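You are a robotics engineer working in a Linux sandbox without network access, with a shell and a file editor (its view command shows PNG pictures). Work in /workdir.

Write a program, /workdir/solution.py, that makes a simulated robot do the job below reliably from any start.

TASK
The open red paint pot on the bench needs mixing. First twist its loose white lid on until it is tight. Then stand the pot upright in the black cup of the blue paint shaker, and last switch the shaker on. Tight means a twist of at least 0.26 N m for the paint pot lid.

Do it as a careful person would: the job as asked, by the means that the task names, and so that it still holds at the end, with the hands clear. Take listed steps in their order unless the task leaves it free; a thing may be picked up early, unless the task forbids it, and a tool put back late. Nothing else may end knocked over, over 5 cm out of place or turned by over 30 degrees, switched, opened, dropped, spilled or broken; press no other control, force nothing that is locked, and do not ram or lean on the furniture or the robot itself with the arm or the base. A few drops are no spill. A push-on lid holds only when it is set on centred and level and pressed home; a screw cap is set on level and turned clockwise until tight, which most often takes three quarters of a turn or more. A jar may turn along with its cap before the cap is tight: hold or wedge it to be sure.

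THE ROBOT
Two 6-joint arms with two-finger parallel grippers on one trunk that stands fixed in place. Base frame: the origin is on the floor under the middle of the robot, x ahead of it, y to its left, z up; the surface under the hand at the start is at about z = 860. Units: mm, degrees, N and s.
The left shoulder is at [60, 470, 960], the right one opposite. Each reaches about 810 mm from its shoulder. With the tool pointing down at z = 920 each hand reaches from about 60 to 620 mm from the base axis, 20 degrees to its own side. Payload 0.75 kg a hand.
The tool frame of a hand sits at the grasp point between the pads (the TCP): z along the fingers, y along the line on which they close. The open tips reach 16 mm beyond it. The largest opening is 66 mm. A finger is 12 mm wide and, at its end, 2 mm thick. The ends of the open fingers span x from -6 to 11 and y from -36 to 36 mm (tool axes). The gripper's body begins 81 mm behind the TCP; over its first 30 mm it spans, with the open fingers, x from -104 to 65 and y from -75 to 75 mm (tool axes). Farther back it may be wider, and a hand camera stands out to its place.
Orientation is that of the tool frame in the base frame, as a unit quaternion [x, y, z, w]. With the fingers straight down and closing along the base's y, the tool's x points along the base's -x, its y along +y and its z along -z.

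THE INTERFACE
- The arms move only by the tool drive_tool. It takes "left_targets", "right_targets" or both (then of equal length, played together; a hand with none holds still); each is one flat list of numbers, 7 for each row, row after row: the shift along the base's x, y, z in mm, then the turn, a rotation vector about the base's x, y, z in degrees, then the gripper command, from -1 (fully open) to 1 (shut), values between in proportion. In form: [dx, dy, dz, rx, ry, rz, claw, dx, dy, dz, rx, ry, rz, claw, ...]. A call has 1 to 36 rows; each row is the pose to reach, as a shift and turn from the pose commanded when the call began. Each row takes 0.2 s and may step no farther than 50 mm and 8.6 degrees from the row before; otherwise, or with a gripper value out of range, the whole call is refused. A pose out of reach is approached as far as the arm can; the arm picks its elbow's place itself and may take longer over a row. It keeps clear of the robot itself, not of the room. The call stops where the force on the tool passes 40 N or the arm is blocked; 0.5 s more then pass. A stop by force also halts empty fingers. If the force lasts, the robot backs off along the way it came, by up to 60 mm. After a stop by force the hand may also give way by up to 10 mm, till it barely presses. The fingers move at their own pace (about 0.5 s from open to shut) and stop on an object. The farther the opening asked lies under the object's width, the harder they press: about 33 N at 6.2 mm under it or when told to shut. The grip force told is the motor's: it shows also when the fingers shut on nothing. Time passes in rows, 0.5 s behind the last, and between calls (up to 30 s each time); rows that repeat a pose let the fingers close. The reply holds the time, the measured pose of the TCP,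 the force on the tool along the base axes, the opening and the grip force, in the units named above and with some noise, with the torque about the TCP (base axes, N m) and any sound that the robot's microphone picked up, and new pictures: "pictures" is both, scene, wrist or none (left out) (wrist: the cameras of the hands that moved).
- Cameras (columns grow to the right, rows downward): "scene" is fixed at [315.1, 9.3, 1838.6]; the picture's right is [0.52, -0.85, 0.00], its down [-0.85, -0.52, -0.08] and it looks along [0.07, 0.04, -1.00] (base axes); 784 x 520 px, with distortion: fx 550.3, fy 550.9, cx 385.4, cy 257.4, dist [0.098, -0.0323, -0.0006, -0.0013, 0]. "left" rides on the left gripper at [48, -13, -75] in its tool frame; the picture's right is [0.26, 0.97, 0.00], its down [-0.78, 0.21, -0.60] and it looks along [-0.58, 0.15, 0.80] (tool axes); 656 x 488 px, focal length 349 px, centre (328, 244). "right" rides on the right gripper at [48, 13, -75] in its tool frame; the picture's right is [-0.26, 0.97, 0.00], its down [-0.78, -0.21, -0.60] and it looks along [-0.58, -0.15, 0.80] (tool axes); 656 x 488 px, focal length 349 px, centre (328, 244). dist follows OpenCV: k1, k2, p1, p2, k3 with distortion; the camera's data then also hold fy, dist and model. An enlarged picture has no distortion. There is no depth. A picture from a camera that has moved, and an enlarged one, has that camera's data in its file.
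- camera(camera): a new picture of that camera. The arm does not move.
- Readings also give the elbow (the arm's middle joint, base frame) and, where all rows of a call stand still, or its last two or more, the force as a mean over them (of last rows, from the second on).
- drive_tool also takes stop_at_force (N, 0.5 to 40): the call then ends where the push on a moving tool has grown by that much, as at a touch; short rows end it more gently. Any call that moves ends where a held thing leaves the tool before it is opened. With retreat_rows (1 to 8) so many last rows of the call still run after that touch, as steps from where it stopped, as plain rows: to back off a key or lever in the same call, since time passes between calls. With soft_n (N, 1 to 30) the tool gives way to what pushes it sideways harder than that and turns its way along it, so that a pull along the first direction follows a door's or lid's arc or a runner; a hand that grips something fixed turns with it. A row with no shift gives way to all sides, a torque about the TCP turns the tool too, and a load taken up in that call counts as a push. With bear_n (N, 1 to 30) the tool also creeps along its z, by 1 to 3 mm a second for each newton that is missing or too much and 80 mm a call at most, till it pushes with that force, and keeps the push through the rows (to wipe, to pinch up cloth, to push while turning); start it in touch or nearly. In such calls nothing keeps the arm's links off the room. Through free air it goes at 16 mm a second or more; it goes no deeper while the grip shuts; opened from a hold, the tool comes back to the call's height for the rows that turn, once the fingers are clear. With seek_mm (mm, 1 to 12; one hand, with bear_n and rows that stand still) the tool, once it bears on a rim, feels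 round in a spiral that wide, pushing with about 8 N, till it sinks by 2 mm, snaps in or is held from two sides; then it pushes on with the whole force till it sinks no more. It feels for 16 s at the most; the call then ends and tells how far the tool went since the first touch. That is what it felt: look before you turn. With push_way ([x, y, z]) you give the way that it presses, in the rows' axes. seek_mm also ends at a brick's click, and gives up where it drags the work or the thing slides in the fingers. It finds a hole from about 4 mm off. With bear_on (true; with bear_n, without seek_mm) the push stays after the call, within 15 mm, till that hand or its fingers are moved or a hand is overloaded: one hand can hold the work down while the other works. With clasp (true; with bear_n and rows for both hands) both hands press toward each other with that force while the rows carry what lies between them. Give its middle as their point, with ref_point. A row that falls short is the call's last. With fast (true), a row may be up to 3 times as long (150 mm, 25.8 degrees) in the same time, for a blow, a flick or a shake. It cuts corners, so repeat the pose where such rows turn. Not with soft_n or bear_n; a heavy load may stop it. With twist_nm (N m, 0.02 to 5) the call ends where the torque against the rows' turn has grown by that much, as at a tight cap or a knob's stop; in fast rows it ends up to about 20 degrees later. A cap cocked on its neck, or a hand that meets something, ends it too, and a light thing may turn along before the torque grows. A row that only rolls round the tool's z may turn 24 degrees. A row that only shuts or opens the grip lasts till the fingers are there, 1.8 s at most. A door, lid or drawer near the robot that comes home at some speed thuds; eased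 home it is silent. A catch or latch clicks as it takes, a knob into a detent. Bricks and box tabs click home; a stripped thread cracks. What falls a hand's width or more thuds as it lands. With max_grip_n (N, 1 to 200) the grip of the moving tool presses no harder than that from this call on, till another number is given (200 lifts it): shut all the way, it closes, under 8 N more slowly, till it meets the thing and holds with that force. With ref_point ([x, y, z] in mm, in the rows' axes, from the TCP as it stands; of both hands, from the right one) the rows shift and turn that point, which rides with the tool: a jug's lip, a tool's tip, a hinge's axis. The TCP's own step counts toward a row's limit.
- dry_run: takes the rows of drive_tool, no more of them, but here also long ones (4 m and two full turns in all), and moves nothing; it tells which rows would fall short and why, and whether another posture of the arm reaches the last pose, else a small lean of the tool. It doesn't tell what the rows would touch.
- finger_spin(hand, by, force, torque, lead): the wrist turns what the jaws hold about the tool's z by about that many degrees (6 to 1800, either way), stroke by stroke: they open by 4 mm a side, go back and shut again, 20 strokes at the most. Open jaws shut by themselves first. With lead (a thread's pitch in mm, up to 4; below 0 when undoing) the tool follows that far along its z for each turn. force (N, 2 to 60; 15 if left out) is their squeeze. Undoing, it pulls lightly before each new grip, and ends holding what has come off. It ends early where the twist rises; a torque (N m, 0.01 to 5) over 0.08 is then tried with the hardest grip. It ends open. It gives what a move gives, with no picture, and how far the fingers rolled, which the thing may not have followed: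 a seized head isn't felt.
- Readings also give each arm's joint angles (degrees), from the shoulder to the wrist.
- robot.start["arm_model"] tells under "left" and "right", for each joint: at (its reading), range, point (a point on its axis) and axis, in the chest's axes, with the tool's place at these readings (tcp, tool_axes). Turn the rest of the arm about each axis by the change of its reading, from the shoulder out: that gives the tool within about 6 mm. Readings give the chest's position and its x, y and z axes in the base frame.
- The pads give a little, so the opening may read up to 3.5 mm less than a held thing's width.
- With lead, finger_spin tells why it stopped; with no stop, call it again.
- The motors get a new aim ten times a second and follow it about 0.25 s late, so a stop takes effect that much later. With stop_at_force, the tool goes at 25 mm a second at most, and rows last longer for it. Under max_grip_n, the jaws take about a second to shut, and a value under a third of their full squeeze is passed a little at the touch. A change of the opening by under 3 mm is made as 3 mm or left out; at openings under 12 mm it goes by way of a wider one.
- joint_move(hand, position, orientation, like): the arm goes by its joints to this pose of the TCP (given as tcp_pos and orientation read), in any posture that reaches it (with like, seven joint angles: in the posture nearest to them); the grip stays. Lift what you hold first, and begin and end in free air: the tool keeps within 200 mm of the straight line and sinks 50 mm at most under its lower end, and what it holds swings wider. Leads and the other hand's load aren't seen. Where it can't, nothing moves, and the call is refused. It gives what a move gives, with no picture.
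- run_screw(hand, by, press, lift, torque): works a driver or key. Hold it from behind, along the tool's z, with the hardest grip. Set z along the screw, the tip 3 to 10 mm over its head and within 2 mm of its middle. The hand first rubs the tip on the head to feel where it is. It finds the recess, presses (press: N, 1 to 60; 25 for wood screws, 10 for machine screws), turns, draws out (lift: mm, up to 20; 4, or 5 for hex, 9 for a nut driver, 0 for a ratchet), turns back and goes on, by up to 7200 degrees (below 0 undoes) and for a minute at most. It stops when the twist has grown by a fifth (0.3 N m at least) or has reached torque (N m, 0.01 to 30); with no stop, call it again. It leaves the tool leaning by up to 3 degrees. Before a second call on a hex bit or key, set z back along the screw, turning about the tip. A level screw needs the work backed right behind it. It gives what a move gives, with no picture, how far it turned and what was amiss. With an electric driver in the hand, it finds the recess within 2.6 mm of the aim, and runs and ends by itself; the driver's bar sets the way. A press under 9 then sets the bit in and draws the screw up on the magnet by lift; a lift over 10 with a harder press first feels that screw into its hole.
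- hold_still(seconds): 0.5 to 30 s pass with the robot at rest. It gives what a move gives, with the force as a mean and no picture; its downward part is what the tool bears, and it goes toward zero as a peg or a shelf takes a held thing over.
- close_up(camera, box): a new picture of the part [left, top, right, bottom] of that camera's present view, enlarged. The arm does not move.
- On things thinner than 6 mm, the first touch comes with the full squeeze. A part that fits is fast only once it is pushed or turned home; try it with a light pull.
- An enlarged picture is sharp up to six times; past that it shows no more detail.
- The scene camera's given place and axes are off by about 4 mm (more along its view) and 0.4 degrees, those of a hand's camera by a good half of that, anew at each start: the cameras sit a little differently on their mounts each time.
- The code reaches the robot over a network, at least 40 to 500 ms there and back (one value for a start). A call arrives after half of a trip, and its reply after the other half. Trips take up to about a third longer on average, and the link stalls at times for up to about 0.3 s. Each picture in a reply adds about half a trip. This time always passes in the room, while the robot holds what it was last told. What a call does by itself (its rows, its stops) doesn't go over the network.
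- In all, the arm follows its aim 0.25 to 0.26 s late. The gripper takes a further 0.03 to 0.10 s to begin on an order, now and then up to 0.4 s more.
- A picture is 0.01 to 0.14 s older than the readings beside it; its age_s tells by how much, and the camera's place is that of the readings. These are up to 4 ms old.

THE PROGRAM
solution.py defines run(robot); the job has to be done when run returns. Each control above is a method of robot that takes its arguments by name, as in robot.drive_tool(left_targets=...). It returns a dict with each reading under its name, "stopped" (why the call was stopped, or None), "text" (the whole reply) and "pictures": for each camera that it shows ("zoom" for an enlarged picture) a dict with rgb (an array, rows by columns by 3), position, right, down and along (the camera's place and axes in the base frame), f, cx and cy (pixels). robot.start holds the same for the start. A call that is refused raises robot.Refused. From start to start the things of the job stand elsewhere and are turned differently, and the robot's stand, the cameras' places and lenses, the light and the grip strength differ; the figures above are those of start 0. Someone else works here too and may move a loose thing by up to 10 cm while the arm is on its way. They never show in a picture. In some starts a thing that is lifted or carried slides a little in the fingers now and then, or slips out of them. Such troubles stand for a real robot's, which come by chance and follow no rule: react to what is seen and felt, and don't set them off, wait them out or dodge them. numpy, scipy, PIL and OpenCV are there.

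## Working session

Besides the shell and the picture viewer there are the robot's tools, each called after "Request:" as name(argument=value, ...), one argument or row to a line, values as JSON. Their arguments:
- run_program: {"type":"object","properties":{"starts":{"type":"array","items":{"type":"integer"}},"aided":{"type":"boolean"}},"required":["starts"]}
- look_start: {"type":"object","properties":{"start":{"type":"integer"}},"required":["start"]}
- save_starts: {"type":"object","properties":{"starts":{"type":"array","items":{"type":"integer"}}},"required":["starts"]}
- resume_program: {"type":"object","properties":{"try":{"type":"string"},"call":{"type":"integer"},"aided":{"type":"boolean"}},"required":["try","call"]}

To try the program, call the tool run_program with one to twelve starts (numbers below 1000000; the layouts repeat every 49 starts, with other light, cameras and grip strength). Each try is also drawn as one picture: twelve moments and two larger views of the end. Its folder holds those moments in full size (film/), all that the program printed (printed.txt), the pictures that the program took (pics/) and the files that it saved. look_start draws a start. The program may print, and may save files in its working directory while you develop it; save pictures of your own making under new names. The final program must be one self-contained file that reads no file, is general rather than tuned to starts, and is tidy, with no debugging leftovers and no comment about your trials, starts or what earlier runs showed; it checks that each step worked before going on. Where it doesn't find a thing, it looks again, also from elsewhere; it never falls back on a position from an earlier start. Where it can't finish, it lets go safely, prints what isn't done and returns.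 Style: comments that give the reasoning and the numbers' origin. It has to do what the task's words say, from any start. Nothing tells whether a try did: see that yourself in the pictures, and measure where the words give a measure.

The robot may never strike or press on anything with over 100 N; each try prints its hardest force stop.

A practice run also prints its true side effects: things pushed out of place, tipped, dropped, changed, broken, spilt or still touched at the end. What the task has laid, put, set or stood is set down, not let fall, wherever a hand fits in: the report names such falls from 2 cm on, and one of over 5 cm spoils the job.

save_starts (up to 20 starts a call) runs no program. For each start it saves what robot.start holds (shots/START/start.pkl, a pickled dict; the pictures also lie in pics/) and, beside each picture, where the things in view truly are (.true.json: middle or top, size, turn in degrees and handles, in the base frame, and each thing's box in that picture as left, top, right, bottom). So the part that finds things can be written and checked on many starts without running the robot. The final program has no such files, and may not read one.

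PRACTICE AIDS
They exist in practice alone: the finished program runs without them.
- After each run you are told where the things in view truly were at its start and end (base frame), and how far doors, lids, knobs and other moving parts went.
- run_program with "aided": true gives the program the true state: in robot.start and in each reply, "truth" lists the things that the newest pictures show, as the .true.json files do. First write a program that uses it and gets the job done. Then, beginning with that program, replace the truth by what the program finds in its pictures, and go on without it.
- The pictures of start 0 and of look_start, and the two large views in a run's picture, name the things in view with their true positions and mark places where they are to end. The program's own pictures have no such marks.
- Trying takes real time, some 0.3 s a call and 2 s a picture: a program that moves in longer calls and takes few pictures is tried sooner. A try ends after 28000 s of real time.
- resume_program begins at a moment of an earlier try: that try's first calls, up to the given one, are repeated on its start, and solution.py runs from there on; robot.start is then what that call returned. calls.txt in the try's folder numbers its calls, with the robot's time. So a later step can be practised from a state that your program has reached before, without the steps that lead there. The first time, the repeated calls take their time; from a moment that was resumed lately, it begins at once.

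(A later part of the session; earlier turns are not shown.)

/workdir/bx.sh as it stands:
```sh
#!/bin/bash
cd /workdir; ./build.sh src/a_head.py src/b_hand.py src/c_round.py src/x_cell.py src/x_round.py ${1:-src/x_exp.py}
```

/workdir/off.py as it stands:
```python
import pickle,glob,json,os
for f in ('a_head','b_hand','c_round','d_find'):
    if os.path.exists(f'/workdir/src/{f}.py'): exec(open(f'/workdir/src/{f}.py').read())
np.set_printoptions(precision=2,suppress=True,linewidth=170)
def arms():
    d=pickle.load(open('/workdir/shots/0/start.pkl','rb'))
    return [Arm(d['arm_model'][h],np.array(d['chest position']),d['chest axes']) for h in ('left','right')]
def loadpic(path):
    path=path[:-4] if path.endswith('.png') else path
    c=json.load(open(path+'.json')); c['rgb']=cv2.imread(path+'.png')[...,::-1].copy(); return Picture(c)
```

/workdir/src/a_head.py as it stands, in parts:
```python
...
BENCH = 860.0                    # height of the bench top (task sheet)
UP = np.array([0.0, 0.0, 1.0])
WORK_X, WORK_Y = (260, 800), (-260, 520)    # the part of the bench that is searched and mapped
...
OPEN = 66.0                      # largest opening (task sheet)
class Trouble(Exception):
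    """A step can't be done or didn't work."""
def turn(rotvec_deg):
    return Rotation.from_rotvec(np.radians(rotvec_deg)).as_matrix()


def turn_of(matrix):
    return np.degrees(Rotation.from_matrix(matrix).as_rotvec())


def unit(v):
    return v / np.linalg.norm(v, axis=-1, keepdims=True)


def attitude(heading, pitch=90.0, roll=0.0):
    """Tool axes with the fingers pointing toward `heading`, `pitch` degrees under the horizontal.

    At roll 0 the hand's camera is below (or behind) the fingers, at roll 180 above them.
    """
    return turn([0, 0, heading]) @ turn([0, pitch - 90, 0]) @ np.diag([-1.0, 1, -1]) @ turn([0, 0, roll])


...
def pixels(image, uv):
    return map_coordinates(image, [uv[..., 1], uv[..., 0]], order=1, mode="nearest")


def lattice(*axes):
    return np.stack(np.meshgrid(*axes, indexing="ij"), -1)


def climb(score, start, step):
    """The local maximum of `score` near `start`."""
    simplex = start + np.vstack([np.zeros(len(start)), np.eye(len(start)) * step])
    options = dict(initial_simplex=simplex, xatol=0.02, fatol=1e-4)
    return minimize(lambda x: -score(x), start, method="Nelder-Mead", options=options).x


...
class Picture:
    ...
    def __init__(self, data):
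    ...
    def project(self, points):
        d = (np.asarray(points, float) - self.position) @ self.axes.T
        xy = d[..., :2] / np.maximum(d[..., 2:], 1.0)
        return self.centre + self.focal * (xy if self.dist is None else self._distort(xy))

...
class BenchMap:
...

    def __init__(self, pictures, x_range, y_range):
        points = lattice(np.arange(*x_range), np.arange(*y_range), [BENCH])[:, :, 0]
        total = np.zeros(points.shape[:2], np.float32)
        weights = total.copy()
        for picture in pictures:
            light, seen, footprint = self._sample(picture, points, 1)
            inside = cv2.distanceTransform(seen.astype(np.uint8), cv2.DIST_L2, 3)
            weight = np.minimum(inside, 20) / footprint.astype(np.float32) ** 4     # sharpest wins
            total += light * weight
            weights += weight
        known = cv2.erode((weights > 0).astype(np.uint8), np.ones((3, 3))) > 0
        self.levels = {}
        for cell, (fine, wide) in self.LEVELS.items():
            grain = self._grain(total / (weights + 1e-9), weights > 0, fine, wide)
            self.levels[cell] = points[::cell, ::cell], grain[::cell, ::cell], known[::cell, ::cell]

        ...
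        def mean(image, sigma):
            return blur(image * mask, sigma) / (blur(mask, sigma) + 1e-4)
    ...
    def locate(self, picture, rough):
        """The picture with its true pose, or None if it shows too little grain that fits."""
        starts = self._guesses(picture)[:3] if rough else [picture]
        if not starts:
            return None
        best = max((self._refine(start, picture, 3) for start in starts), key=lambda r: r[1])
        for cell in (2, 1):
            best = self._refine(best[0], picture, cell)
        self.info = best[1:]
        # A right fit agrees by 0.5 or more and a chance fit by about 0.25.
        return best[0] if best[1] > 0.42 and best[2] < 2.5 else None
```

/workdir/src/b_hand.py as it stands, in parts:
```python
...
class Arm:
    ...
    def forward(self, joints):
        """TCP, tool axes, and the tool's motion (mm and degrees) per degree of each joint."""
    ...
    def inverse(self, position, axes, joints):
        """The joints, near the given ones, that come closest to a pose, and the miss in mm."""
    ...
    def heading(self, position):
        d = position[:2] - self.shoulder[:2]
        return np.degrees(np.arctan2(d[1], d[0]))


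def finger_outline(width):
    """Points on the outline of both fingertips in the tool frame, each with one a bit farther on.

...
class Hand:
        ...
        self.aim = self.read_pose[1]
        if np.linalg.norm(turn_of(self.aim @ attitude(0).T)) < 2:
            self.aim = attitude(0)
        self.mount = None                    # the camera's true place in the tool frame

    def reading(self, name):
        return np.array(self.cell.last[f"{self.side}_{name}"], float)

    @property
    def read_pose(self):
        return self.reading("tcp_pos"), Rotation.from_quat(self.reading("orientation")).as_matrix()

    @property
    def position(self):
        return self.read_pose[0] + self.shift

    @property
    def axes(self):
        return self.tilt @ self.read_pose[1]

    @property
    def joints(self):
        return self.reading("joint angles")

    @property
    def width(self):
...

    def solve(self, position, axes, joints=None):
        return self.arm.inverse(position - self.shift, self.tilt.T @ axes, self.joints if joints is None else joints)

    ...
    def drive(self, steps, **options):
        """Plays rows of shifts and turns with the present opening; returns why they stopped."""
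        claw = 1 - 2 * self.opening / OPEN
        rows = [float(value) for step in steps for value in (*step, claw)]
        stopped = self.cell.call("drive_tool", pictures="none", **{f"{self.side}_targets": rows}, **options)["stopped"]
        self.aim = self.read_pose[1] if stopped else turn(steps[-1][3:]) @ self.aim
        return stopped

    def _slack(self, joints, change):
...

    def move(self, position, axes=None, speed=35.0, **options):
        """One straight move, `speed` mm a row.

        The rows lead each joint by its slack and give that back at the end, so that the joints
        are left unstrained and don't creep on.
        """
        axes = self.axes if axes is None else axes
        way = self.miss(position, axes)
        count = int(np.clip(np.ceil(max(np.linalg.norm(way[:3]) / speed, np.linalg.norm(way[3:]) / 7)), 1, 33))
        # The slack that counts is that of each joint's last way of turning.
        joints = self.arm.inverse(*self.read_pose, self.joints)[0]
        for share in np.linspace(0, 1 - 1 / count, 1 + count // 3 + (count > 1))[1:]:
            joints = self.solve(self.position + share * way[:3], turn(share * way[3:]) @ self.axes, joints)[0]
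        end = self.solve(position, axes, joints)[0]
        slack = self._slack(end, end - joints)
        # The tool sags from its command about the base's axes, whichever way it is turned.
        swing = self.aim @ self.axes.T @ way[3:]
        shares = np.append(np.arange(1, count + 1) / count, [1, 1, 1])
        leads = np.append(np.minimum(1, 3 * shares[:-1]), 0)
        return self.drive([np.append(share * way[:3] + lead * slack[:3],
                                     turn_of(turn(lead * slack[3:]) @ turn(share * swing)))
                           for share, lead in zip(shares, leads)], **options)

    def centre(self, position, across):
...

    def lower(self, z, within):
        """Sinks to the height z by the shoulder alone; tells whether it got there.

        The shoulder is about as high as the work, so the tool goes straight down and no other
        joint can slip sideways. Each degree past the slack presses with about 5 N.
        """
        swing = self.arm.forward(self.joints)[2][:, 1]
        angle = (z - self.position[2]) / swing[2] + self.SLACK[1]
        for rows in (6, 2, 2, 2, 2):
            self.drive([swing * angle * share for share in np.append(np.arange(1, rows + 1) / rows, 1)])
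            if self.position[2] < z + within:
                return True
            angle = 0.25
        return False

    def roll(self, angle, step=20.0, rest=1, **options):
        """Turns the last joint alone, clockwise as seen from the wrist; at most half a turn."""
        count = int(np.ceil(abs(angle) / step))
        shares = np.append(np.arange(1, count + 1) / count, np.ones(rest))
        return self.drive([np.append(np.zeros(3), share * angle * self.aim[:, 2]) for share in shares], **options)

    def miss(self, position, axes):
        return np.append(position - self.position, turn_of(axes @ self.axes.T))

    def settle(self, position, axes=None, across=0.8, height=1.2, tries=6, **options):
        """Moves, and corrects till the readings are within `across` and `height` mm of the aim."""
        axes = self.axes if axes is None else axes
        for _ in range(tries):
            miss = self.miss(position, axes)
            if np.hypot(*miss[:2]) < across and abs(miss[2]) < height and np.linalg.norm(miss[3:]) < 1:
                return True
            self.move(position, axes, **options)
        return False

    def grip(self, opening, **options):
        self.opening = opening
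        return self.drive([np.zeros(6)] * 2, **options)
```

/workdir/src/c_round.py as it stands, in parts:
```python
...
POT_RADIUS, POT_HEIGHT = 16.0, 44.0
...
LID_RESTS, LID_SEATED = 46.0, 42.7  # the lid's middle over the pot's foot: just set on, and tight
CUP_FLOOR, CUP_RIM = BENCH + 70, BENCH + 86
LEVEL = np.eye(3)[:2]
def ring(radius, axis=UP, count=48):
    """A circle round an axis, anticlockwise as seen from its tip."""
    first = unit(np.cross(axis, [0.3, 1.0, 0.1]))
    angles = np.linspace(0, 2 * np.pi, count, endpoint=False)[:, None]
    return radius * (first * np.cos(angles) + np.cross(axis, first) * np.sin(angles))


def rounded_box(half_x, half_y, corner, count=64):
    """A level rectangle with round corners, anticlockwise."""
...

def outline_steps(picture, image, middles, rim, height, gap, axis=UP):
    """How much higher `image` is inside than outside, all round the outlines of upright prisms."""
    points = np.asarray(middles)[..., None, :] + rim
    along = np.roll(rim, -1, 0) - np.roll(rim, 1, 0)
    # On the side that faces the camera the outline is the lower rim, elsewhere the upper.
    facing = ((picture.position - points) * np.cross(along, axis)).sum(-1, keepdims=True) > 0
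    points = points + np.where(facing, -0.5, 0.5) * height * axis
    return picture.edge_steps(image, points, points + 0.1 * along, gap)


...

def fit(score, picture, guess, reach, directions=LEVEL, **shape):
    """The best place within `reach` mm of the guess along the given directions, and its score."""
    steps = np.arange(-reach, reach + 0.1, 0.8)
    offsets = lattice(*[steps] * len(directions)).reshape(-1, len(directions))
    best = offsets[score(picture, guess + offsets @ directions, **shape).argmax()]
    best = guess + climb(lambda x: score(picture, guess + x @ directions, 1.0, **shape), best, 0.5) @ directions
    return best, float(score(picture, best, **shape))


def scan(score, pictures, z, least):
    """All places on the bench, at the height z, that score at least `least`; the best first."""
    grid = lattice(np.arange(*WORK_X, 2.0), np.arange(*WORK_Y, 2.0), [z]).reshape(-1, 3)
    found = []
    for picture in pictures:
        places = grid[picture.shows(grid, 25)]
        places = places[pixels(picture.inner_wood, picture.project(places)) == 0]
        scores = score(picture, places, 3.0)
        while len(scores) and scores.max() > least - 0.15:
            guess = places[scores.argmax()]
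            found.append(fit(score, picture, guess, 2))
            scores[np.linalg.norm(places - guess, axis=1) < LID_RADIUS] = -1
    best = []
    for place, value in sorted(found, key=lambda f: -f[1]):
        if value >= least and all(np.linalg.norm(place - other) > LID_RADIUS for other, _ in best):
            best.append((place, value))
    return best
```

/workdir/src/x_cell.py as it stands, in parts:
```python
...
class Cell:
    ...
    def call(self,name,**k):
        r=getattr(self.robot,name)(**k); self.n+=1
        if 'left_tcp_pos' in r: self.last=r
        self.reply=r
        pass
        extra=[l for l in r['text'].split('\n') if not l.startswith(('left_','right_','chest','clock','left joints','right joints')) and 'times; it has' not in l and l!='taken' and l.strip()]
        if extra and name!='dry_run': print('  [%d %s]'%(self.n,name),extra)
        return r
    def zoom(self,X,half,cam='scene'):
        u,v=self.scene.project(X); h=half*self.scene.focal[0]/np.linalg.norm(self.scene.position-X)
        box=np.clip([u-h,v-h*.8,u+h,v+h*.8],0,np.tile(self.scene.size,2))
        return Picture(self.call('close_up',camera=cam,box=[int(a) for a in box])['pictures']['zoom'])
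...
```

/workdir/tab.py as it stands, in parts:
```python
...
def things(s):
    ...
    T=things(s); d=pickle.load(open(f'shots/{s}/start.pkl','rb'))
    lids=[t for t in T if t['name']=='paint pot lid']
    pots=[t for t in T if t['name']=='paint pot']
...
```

View /workdir/pics/m.png

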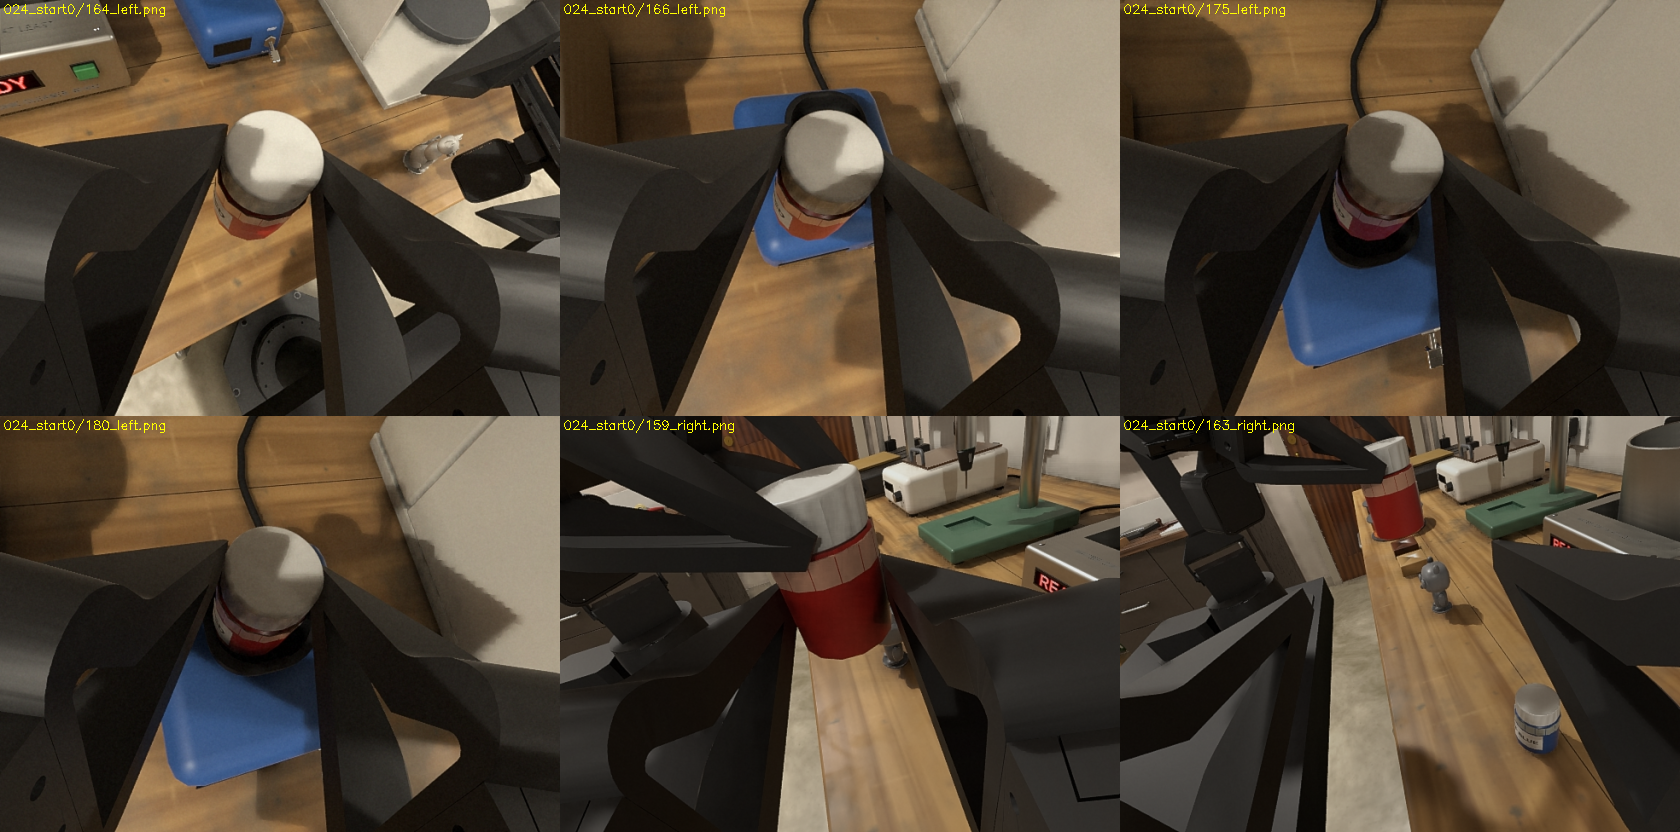

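```bash
cd /workdir && grep -B1 "^      \[" runs/021_start0/printed.txt runs/022_start0/printed.txt runs/024_start0/printed.txt -h | grep -v '^--' | cut -c1-110 | paste - - | awk '{$1=$1};1' | sed -E 's/ J \[[^]]*\]( F[^[]*\[[^(]*)?//' | cut -c1-170 | grep -v "^turn" | head -20; python3 - <<'E'
from tab import *
import itertools
rows=[]
for s in range(49):
    T=things(s); lids=[t for t in T if t['name']=='paint pot lid']; pots=[t for t in T if t['name']=='paint pot']
    op=[p for p in pots if not any(abs(l['centre'][0]-p['centre'][0])+abs(l['centre'][1]-p['centre'][1])<3 for l in lids)][0]
    ll=min(lids,key=lambda t:t['centre'][2])
    for t in T:
        if 'figure' in t['name'] and 'unpainted' in t['name'] or 'plinth' in t['name']:
            rows.append((round(np.hypot(*np.subtract(t['centre'],op['centre'])[:2])),s,t['name'],t['size']))
print(sorted(rows)[:8])
E
```

```text
grip pos [449.1 198.5 876.5] z [-0.3 0.1]('pot lid', [449.0, 200.0, 867.0], 180.0, 0)]
hover pos [321.2 72.9 928.5] z [ 0.1 -0.1]('pot', [321.0, 74.0, 882.0], -69.0, 0), ('pot lid', [321.0, 74.0, 916.0], 165.0, 2)]
down pos [320.6 73.7 919. ] z [-0.7 0.9]('pot', [321.0, 75.0, 882.0], -69.0, 1), ('pot lid', [321.0, 75.0, 906.0], 165.0, 1)]
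lift pos [320.6 74. 928.7] z [-0.9 1.3]('pot', [319.0, 77.0, 893.0], 178.0, 3), ('pot lid', [320.0, 77.0, 916.0], 15.0, 3)]
meet pos [ 340. 139.9 1086.3] z [-0.1 0.2]('pot', [339.0, 142.0, 1051.0], 138.0, 2), ('pot lid', [340.0, 141.0, 1074.0], -25.0, 2)]
before pos [ 339.3 140.1 1087.6] z [ 0.2 -0.1]('pot', [339.0, 142.0, 1052.0], 138.0, 1), ('pot lid', [339.0, 142.0, 1076.0], -25.0, 1)]
gripped pos [ 339. 140.1 1087.8] z [ 0.2 -0.1]('pot', [339.0, 142.0, 1052.0], 138.0, 1), ('pot lid', [339.0, 141.0, 1076.0], -25.0, 1)]
open pos [ 338.7 140.6 1088.4] z [-0.1 -0.1]('pot', [339.0, 142.0, 1052.0], 138.0, 1), ('pot lid', [339.0, 141.0, 1076.0], -25.0, 1)]
regrip pos [ 338.9 141. 1084.6] z [-0.1 -0.1]('pot', [338.0, 142.0, 1054.0], 138.0, 2), ('pot lid', [338.0, 141.0, 1077.0], -25.0, 2)]
regrip pos [ 330.6 143.1 1078.2] z [ 38. -27.2]('pot', [338.0, 142.0, 1059.0], 138.0, 1), ('pot lid', [338.0, 141.0, 1081.0], 114.0, 1)]
shut pos [ 331.8 143.9 1078.5] z [ 38.2 -27. ]('pot', [338.0, 141.0, 1059.0], 137.0, 2), ('pot lid', [337.0, 140.0, 1080.0], 114.0, 2)]
free pos [ 331.4 143.4 1078.7] z [ 38.1 -27.1]('pot', [337.0, 141.0, 1060.0], 137.0, 2), ('pot lid', [337.0, 140.0, 1081.0], 114.0, 2)]
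near pos [ 554.5 54.1 1001.5] z [ 42.5 -18.6]('pot', [562.0, 52.0, 982.0], 149.0, 3), ('pot lid', [562.0, 52.0, 1003.0], 126.0, 3)]
over pos [601.8 32.8 996. ] z [ 43.1 -18.9]('pot', [610.0, 31.0, 976.0], 149.0, 2), ('pot lid', [610.0, 30.0, 997.0], 126.0, 2)]
in pos [601.8 33.8 971.8] z [ 42.3 -17.7]('pot', [609.0, 32.0, 952.0], 149.0, 3), ('pot lid', [610.0, 31.0, 973.0], 126.0, 3)]
let go pos [602.2 34. 971.6] z [ 42.4 -17.6]('pot', [609.0, 33.0, 952.0], 149.0, 0), ('pot lid', [609.0, 33.0, 973.0], 126.0, 0)]
away pos [558.4 52.1 986. ] z [ 41.4 -17.2]
[(57, 46, 'unpainted owl figure', [40.0, 34.0, 69.0]), (64, 6, 'unpainted owl figure', [40.0, 34.0, 69.0]), (67, 28, 'unpainted owl figure', [40.0, 34.0, 69.0]), (72, 41, 'unpainted owl figure', [40.0, 34.0, 69.0]), (76, 22, 'unpainted owl figure', [40.0, 34.0, 69.0]), (76, 27, 'unpainted owl figure', [40.0, 34.0, 69.0]), (77, 34, 'unpainted owl figure', [40.0, 34.0, 69.0]), (80, 9, 'unpainted owl figure', [40.0, 34.0, 69.0])]
```

```bash
cd /workdir && cat > t_k.py <<'E'
exec(open('off.py').read())
L,R=arms()
for cup in ([608,30],[658,30],[608,-20],[658,80],[608,80]):
  for pitch in (35,30):
    out=[]
    for dh in (0,15):
        B=attitude(L.heading(np.array(cup))+dh,pitch,180)
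        for h in (0,28):
            j,m=L.inverse(np.r_[cup,972.7+h]-B@[3.5,0,6],B,np.array([40,40,0,60,0,35,-160.])); out.append('%s%.0f'%(j[[1,3,4,5,6]].round().astype(int),m))
    print(cup,pitch,*out)
# right arm sweep
A=attitude(80,0,180); j0=R.inverse(np.array([250,-470,1160.]),attitude(0),np.array([0,0,0,60,0,100,0.]))[0]; print(j0)
box=np.vstack([lattice([-104,65],[-40,40],[-81,-111]).reshape(-1,3),[[0,75,-90],[0,-75,-90],[0,36,16],[0,-36,16],[0,0,-200]]])
for P in ([321,32,1045],[280,-200,1100],[270,-250,1120],[250,-150,1120]):
    j1,m=R.inverse(np.array(P,float),A,np.array([53,17,0,111,141,45,30.])); 
    pts=np.array([box@R.forward(j0+(j1-j0)*t)[1].T+R.forward(j0+(j1-j0)*t)[0] for t in np.linspace(0,1,21)]).reshape(-1,3)
    b=pts[pts[:,1]<-60]
    print(P,j1.round(),m,'max x',b[b[:,0].argmax()].round(),'min z',pts[pts[:,2].argmin()].round())
j=np.array([53,17,0,111,141,45,30.])
for t in np.linspace(0,1,6):
    j,m=R.inverse(np.array([321,32,1045.])*(1-t)+t*np.array([280,-200,1100.]),A,j); print(j.round(),round(m,1))
E
python3 t_k.py
```

```text
[608, 30] 35 [  40   62    0   23 -175]17 [  39   59    0   27 -175]17 [  42   59  -33   30 -139]0 [  41   55  -29   34 -143]0
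[608, 30] 30 [  39   67    0   14 -175]17 [  37   65    0   18 -175]17 [  41   64  -47   24 -125]0 [  39   61  -41   27 -132]0
[658, 30] 35 [  52   41    0   33 -175]18 [  52   35    0   38 -175]18 [  55   35  -25   40 -149]0 [  56   27  -22   46 -153]0
[658, 30] 30 [  49   49    0   22 -175]17 [  48   45    0   27 -175]17 [  52   44  -35   31 -139]0 [  51   39  -31   35 -144]0
[608, -20] 35 [  49   46    0   30 -175]17 [  49   41    0   35 -175]18 [  52   40  -27   37 -147]0 [  52   35  -24   42 -151]0
[608, -20] 30 [  47   53    0   20 -175]17 [  46   49    0   25 -175]17 [  49   48  -37   29 -137]0 [  48   44  -33   33 -142]0
[658, 80] 35 [  43   57    0   25 -175]17 [  42   53    0   30 -175]17 [  45   53  -31   32 -142]0 [  44   49  -28   36 -146]0
[658, 80] 30 [  41   63    0   16 -175]17 [  40   60    0   20 -175]17 [  43   59  -43   25 -129]0 [  42   56  -38   29 -135]0
[608, 80] 35 [  34   74    0   18 -175]17 [  32   71    0   22 -175]17 [  35   71  -40   26 -132]0 [  34   68  -35   29 -137]0
[608, 80] 30 [  33   78   -1    9 -175]16 [  31   76    0   13 -175]17 [  34   75  -57   21 -114]0 [  33   73  -49   24 -123]0
[ -0.06 -28.34   0.    97.34  -0.   111.06  -0.1 ]
[321, 32, 1045] [ 53.  17.   0. 111. 141.  45.  30.] 0.024776590272803056 max x [ 435. -177. 1155.] min z [341. -84. 941.]
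[280, -200, 1100] [ 22. -21.   0. 144. 108.  64.  53.] 0.00031119913695287933 max x [ 379. -358. 1186.] min z [ 221. -302.  996.]
[270, -250, 1120] [  8. -29.   0. 145.  98.  74.  63.] 0.001116417493875543 max x [ 369. -399. 1197.] min z [ 295. -337. 1016.]
[250, -150, 1120] [ 38. -24.   0. 142. 117.  48.  52.] 0.03849157674573278 max x [ 370. -333. 1222.] min z [ 197. -223. 1016.]
[ 53.  17.   0. 111. 141.  45.  30.] 0.0
[ 50.   9.   0. 120. 138.  48.  31.] 0.0
[ 45.   2.   0. 128. 133.  51.  34.] 0.0
[ 39.  -6.   0. 135. 126.  54.  39.] 0.0
[ 32. -14.   0. 140. 118.  57.  46.] 0.0
[ 22. -21.   0. 144. 108.  64.  53.] 0.0
```

```bash
cd /workdir && python3 - <<'E'
s=open('src/b_hand.py').read()
s=s.replace('''        """Plays rows of shifts and turns with the present opening; returns why they stopped."""
        claw = 1 - 2 * self.opening / OPEN
        rows = [float(value) for step in steps for value in (*step, claw)]
        stopped = self.cell.call("drive_tool", pictures="none", **{f"{self.side}_targets": rows}, **options)["stopped"]
        self.aim = self.read_pose[1] if stopped else turn(steps[-1][3:]) @ self.aim
        return stopped
''','''        """Plays rows of shifts and turns with the present opening."""
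        claw = 1 - 2 * self.opening / OPEN
        rows = [float(value) for step in steps for value in (*step, claw)]
        stopped = self.cell.call("drive_tool", pictures="none", **{f"{self.side}_targets": rows}, **options)["stopped"]
        self.aim = turn(steps[-1][3:]) @ self.aim
        # Rows that stop or fall short leave the command where the hand is; sag alone is under 5 degrees.
        if stopped or np.linalg.norm(turn_of(self.aim @ self.read_pose[1].T)) > 5:
            self.aim = self.read_pose[1]
        if stopped:
            raise Trouble(stopped)
''')
s=s.replace('''        return self.drive([np.append(share * way[:3] + lead * slack[:3],
                                     turn_of(turn(lead * slack[3:]) @ turn(share * swing)))
                           for share, lead in zip(shares, leads)], **options)
''','''        self.drive([np.append(share * way[:3] + lead * slack[:3],
                              turn_of(turn(lead * slack[3:]) @ turn(share * swing)))
                    for share, lead in zip(shares, leads)])
''').replace("def move(self, position, axes=None, speed=35.0, **options):","def move(self, position, axes=None, speed=35.0):")
s=s.replace('''    def lower(self, z, within):''','''    def above(self, target, axes, height):
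        """The place and axes, `height` mm over the given ones, from which `lower` leads to them."""
        hinge = unit(np.cross(target - self.arm.shoulder, UP))
        back = turn(hinge * np.degrees(height / self.arm.distance(target)))
        return self.arm.shoulder + back @ (target - self.arm.shoulder), back @ axes

    def lower(self, z, within):''')
a=s.index("    def roll("); b=s.index("    def miss(")
s=s[:a]+'''    def roll(self, angle, step=20.0, rest=1):
        """Turns the last joint alone, clockwise as seen from the wrist."""
        parts = int(np.ceil(abs(angle) / 170))          # a row's turn can't pass half a turn
        for _ in range(parts):
            count = int(np.ceil(abs(angle) / parts / step))
            shares = np.append(np.arange(1, count + 1) / count, np.ones(rest))
            self.drive([np.append(np.zeros(3), share * angle / parts * self.aim[:, 2]) for share in shares])

    def wind(self, reading):
        """Rolls till the last joint has this reading; it falls in a clockwise turn."""
        self.roll(self.joints[6] - reading)

'''+s[b:]
s=s.replace("tries=6, **options):","tries=6, speed=35.0):").replace("self.move(position, axes, **options)","self.move(position, axes, speed)")
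s=s.replace("        return self.drive([np.zeros(6)] * 2, **options)","        self.drive([np.zeros(6)] * 2, **options)")
s=s.replace('''        return np.degrees(np.arctan2(d[1], d[0]))
''','''        return np.degrees(np.arctan2(d[1], d[0]))

    def distance(self, position):
        return np.linalg.norm(position[:2] - self.shoulder[:2])
''')
s=s.replace('''    def solve(self''','''    @property
    def holding(self):
        return self.opening == 0 and self.width > 20

    @property
    def twist(self):
        """The torque, in N m, against a clockwise roll."""
        return float(-self.reading("wrist_torque") @ self.axes[:, 2])

    def solve(self''')
open('src/b_hand.py','w').write(s)
s=open('src/a_head.py').read()
s=s.replace("        self.info = best[1:]\n","")
s=s.replace('''    def __init__(self, pictures, x_range, y_range):
        points = lattice(np.arange(*x_range), np.arange(*y_range), [BENCH])[:, :, 0]''','''    def __init__(self, pictures):
        points = lattice(np.arange(*WORK_X), np.arange(*WORK_Y), [BENCH])[:, :, 0]''')
open('src/a_head.py','w').write(s)
s=open('src/c_round.py').read()
a=s.index("def fit(")
s=s[:a]+'''def cup_score(picture, middles, gap=2.0, yaw=0.0):
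    """Near 1 where the black cup, a rounded square, stands against the blue shaker."""
    rim = CUP_OUTLINE @ turn([0, 0, yaw]).T
    return np.tanh(-2 * gap * outline_steps(picture, picture.blue, middles, rim, 9.0, gap)).mean(-1)


def foot_score(picture, middles, gap=2.0, axis=UP):
    """Near 1 where the near edge of the pot's foot shows against the cup or the shaker."""
    rim = ring(POT_RADIUS - 0.5, axis)
    near = unit(rim) @ unit(np.cross(np.cross(axis, picture.position - np.reshape(middles, (-1, 3))[0]), axis)) > 0.3
    steps = outline_steps(picture, picture.light, middles, rim, 0, gap, axis)
    return np.tanh(gap * steps[..., near]).mean(-1)


def red_share(picture, lid):
    """How much of the side of the pot under this lid is red; its label is white."""
    rim = ring(POT_RADIUS)
    rim = rim[rim @ unit((picture.position - lid) * [1, 1, 0]) > 0.3 * POT_RADIUS]
    points = (lid + rim + np.arange(-40, -8, 2)[:, None, None] * UP).reshape(-1, 3)
    return float((pixels(picture.red, picture.project(points)) > 0.65).mean())


'''+s[a:]
s=s.replace('''def outline_steps(''','''CUP_OUTLINE, SHAKER_OUTLINE = rounded_box(23.1, 23.1, 18.6), rounded_box(53, 49, 13)


def outline_steps(''')
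s=s.replace("CUP_FLOOR, CUP_RIM = BENCH + 70, BENCH + 86","CUP_FLOOR, CUP_MIDDLE, CUP_RIM = BENCH + 70, BENCH + 77, BENCH + 84")
s=s.replace('''            best.append((place, value))
    return best
''','''            best.append((place, value))
    return [place for place, _ in best]


def shaker_yaw(picture, cup):
    """How the shaker is turned, from its blue outline. The cup sits 8 mm behind its middle."""
    def score(x, gap):
        rim = (SHAKER_OUTLINE - [8, 0, 0]) @ turn([0, 0, x[2]]).T
        middle = [cup[0] + x[0], cup[1] + x[1], BENCH + 33]
        return np.tanh(2 * gap * outline_steps(picture, picture.blue, middle, rim, 38, gap)).mean()
    rough = max(np.arange(-90.0, 90, 2), key=lambda yaw: score([0, 0, yaw], 6))
    return climb(lambda x: score(x, 3), np.array([0, 0, rough]), 1.5)[2]
''')
open('src/c_round.py','w').write(s)
E
cat > t_sh2.py <<'E'
exec(open('off.py').read())
import sys,time
for r in sys.argv[1:]:
    ps=[loadpic(f) for f in sorted(glob.glob(f'runs/{r}/pics/*zoom.png'))[:6]]
    t=time.time(); c=scan(cup_score,ps,CUP_MIDDLE,.6)
    p=max(ps,key=lambda p:min(p.project(c[0]).min(),(p.size-p.project(c[0])).min()))
    print(r,c,shaker_yaw(p,c[0]),time.time()-t, [q.round() for q in scan(lid_score,ps,866.5,.7)])
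E
python3 t_sh2.py 021_start0 026_start{9,19,31,33,44,27}
```

```text
021_start0 [array([606.52,  28.47, 937.  ])] 0.0749849782283856 0.9545390605926514 [array([449., 198., 866.]), array([333., -12., 866.])]
026_start9 [array([610.42, -24.39, 937.  ])] -0.18156301705753464 0.9305248260498047 [array([339., -58., 866.]), array([452., 147., 866.])]
026_start19 [array([602.44,  76.44, 937.  ])] -0.20843522290476424 1.2414088249206543 [array([397.,  38., 866.]), array([444., 247., 866.])]
026_start31 [array([661.09,  30.67, 937.  ])] 0.5569133459216957 1.083815574645996 [array([452., -14., 866.]), array([500., 202., 866.])]
026_start33 [array([605.33,  75.62, 937.  ])] 0.04261745521258849 1.1549029350280762 [array([449., 246., 866.]), array([373., 100., 866.])]
026_start44 [array([608.26,  27.43, 937.  ])] -0.7051297372032024 0.977515459060669 [array([450., 199., 866.]), array([346., -11., 866.])]
026_start27 [array([657.18,  36.93, 937.  ])] -0.11674347094222964 0.908668041229248 [array([405.,  33., 866.]), array([500., 209., 866.])]
```

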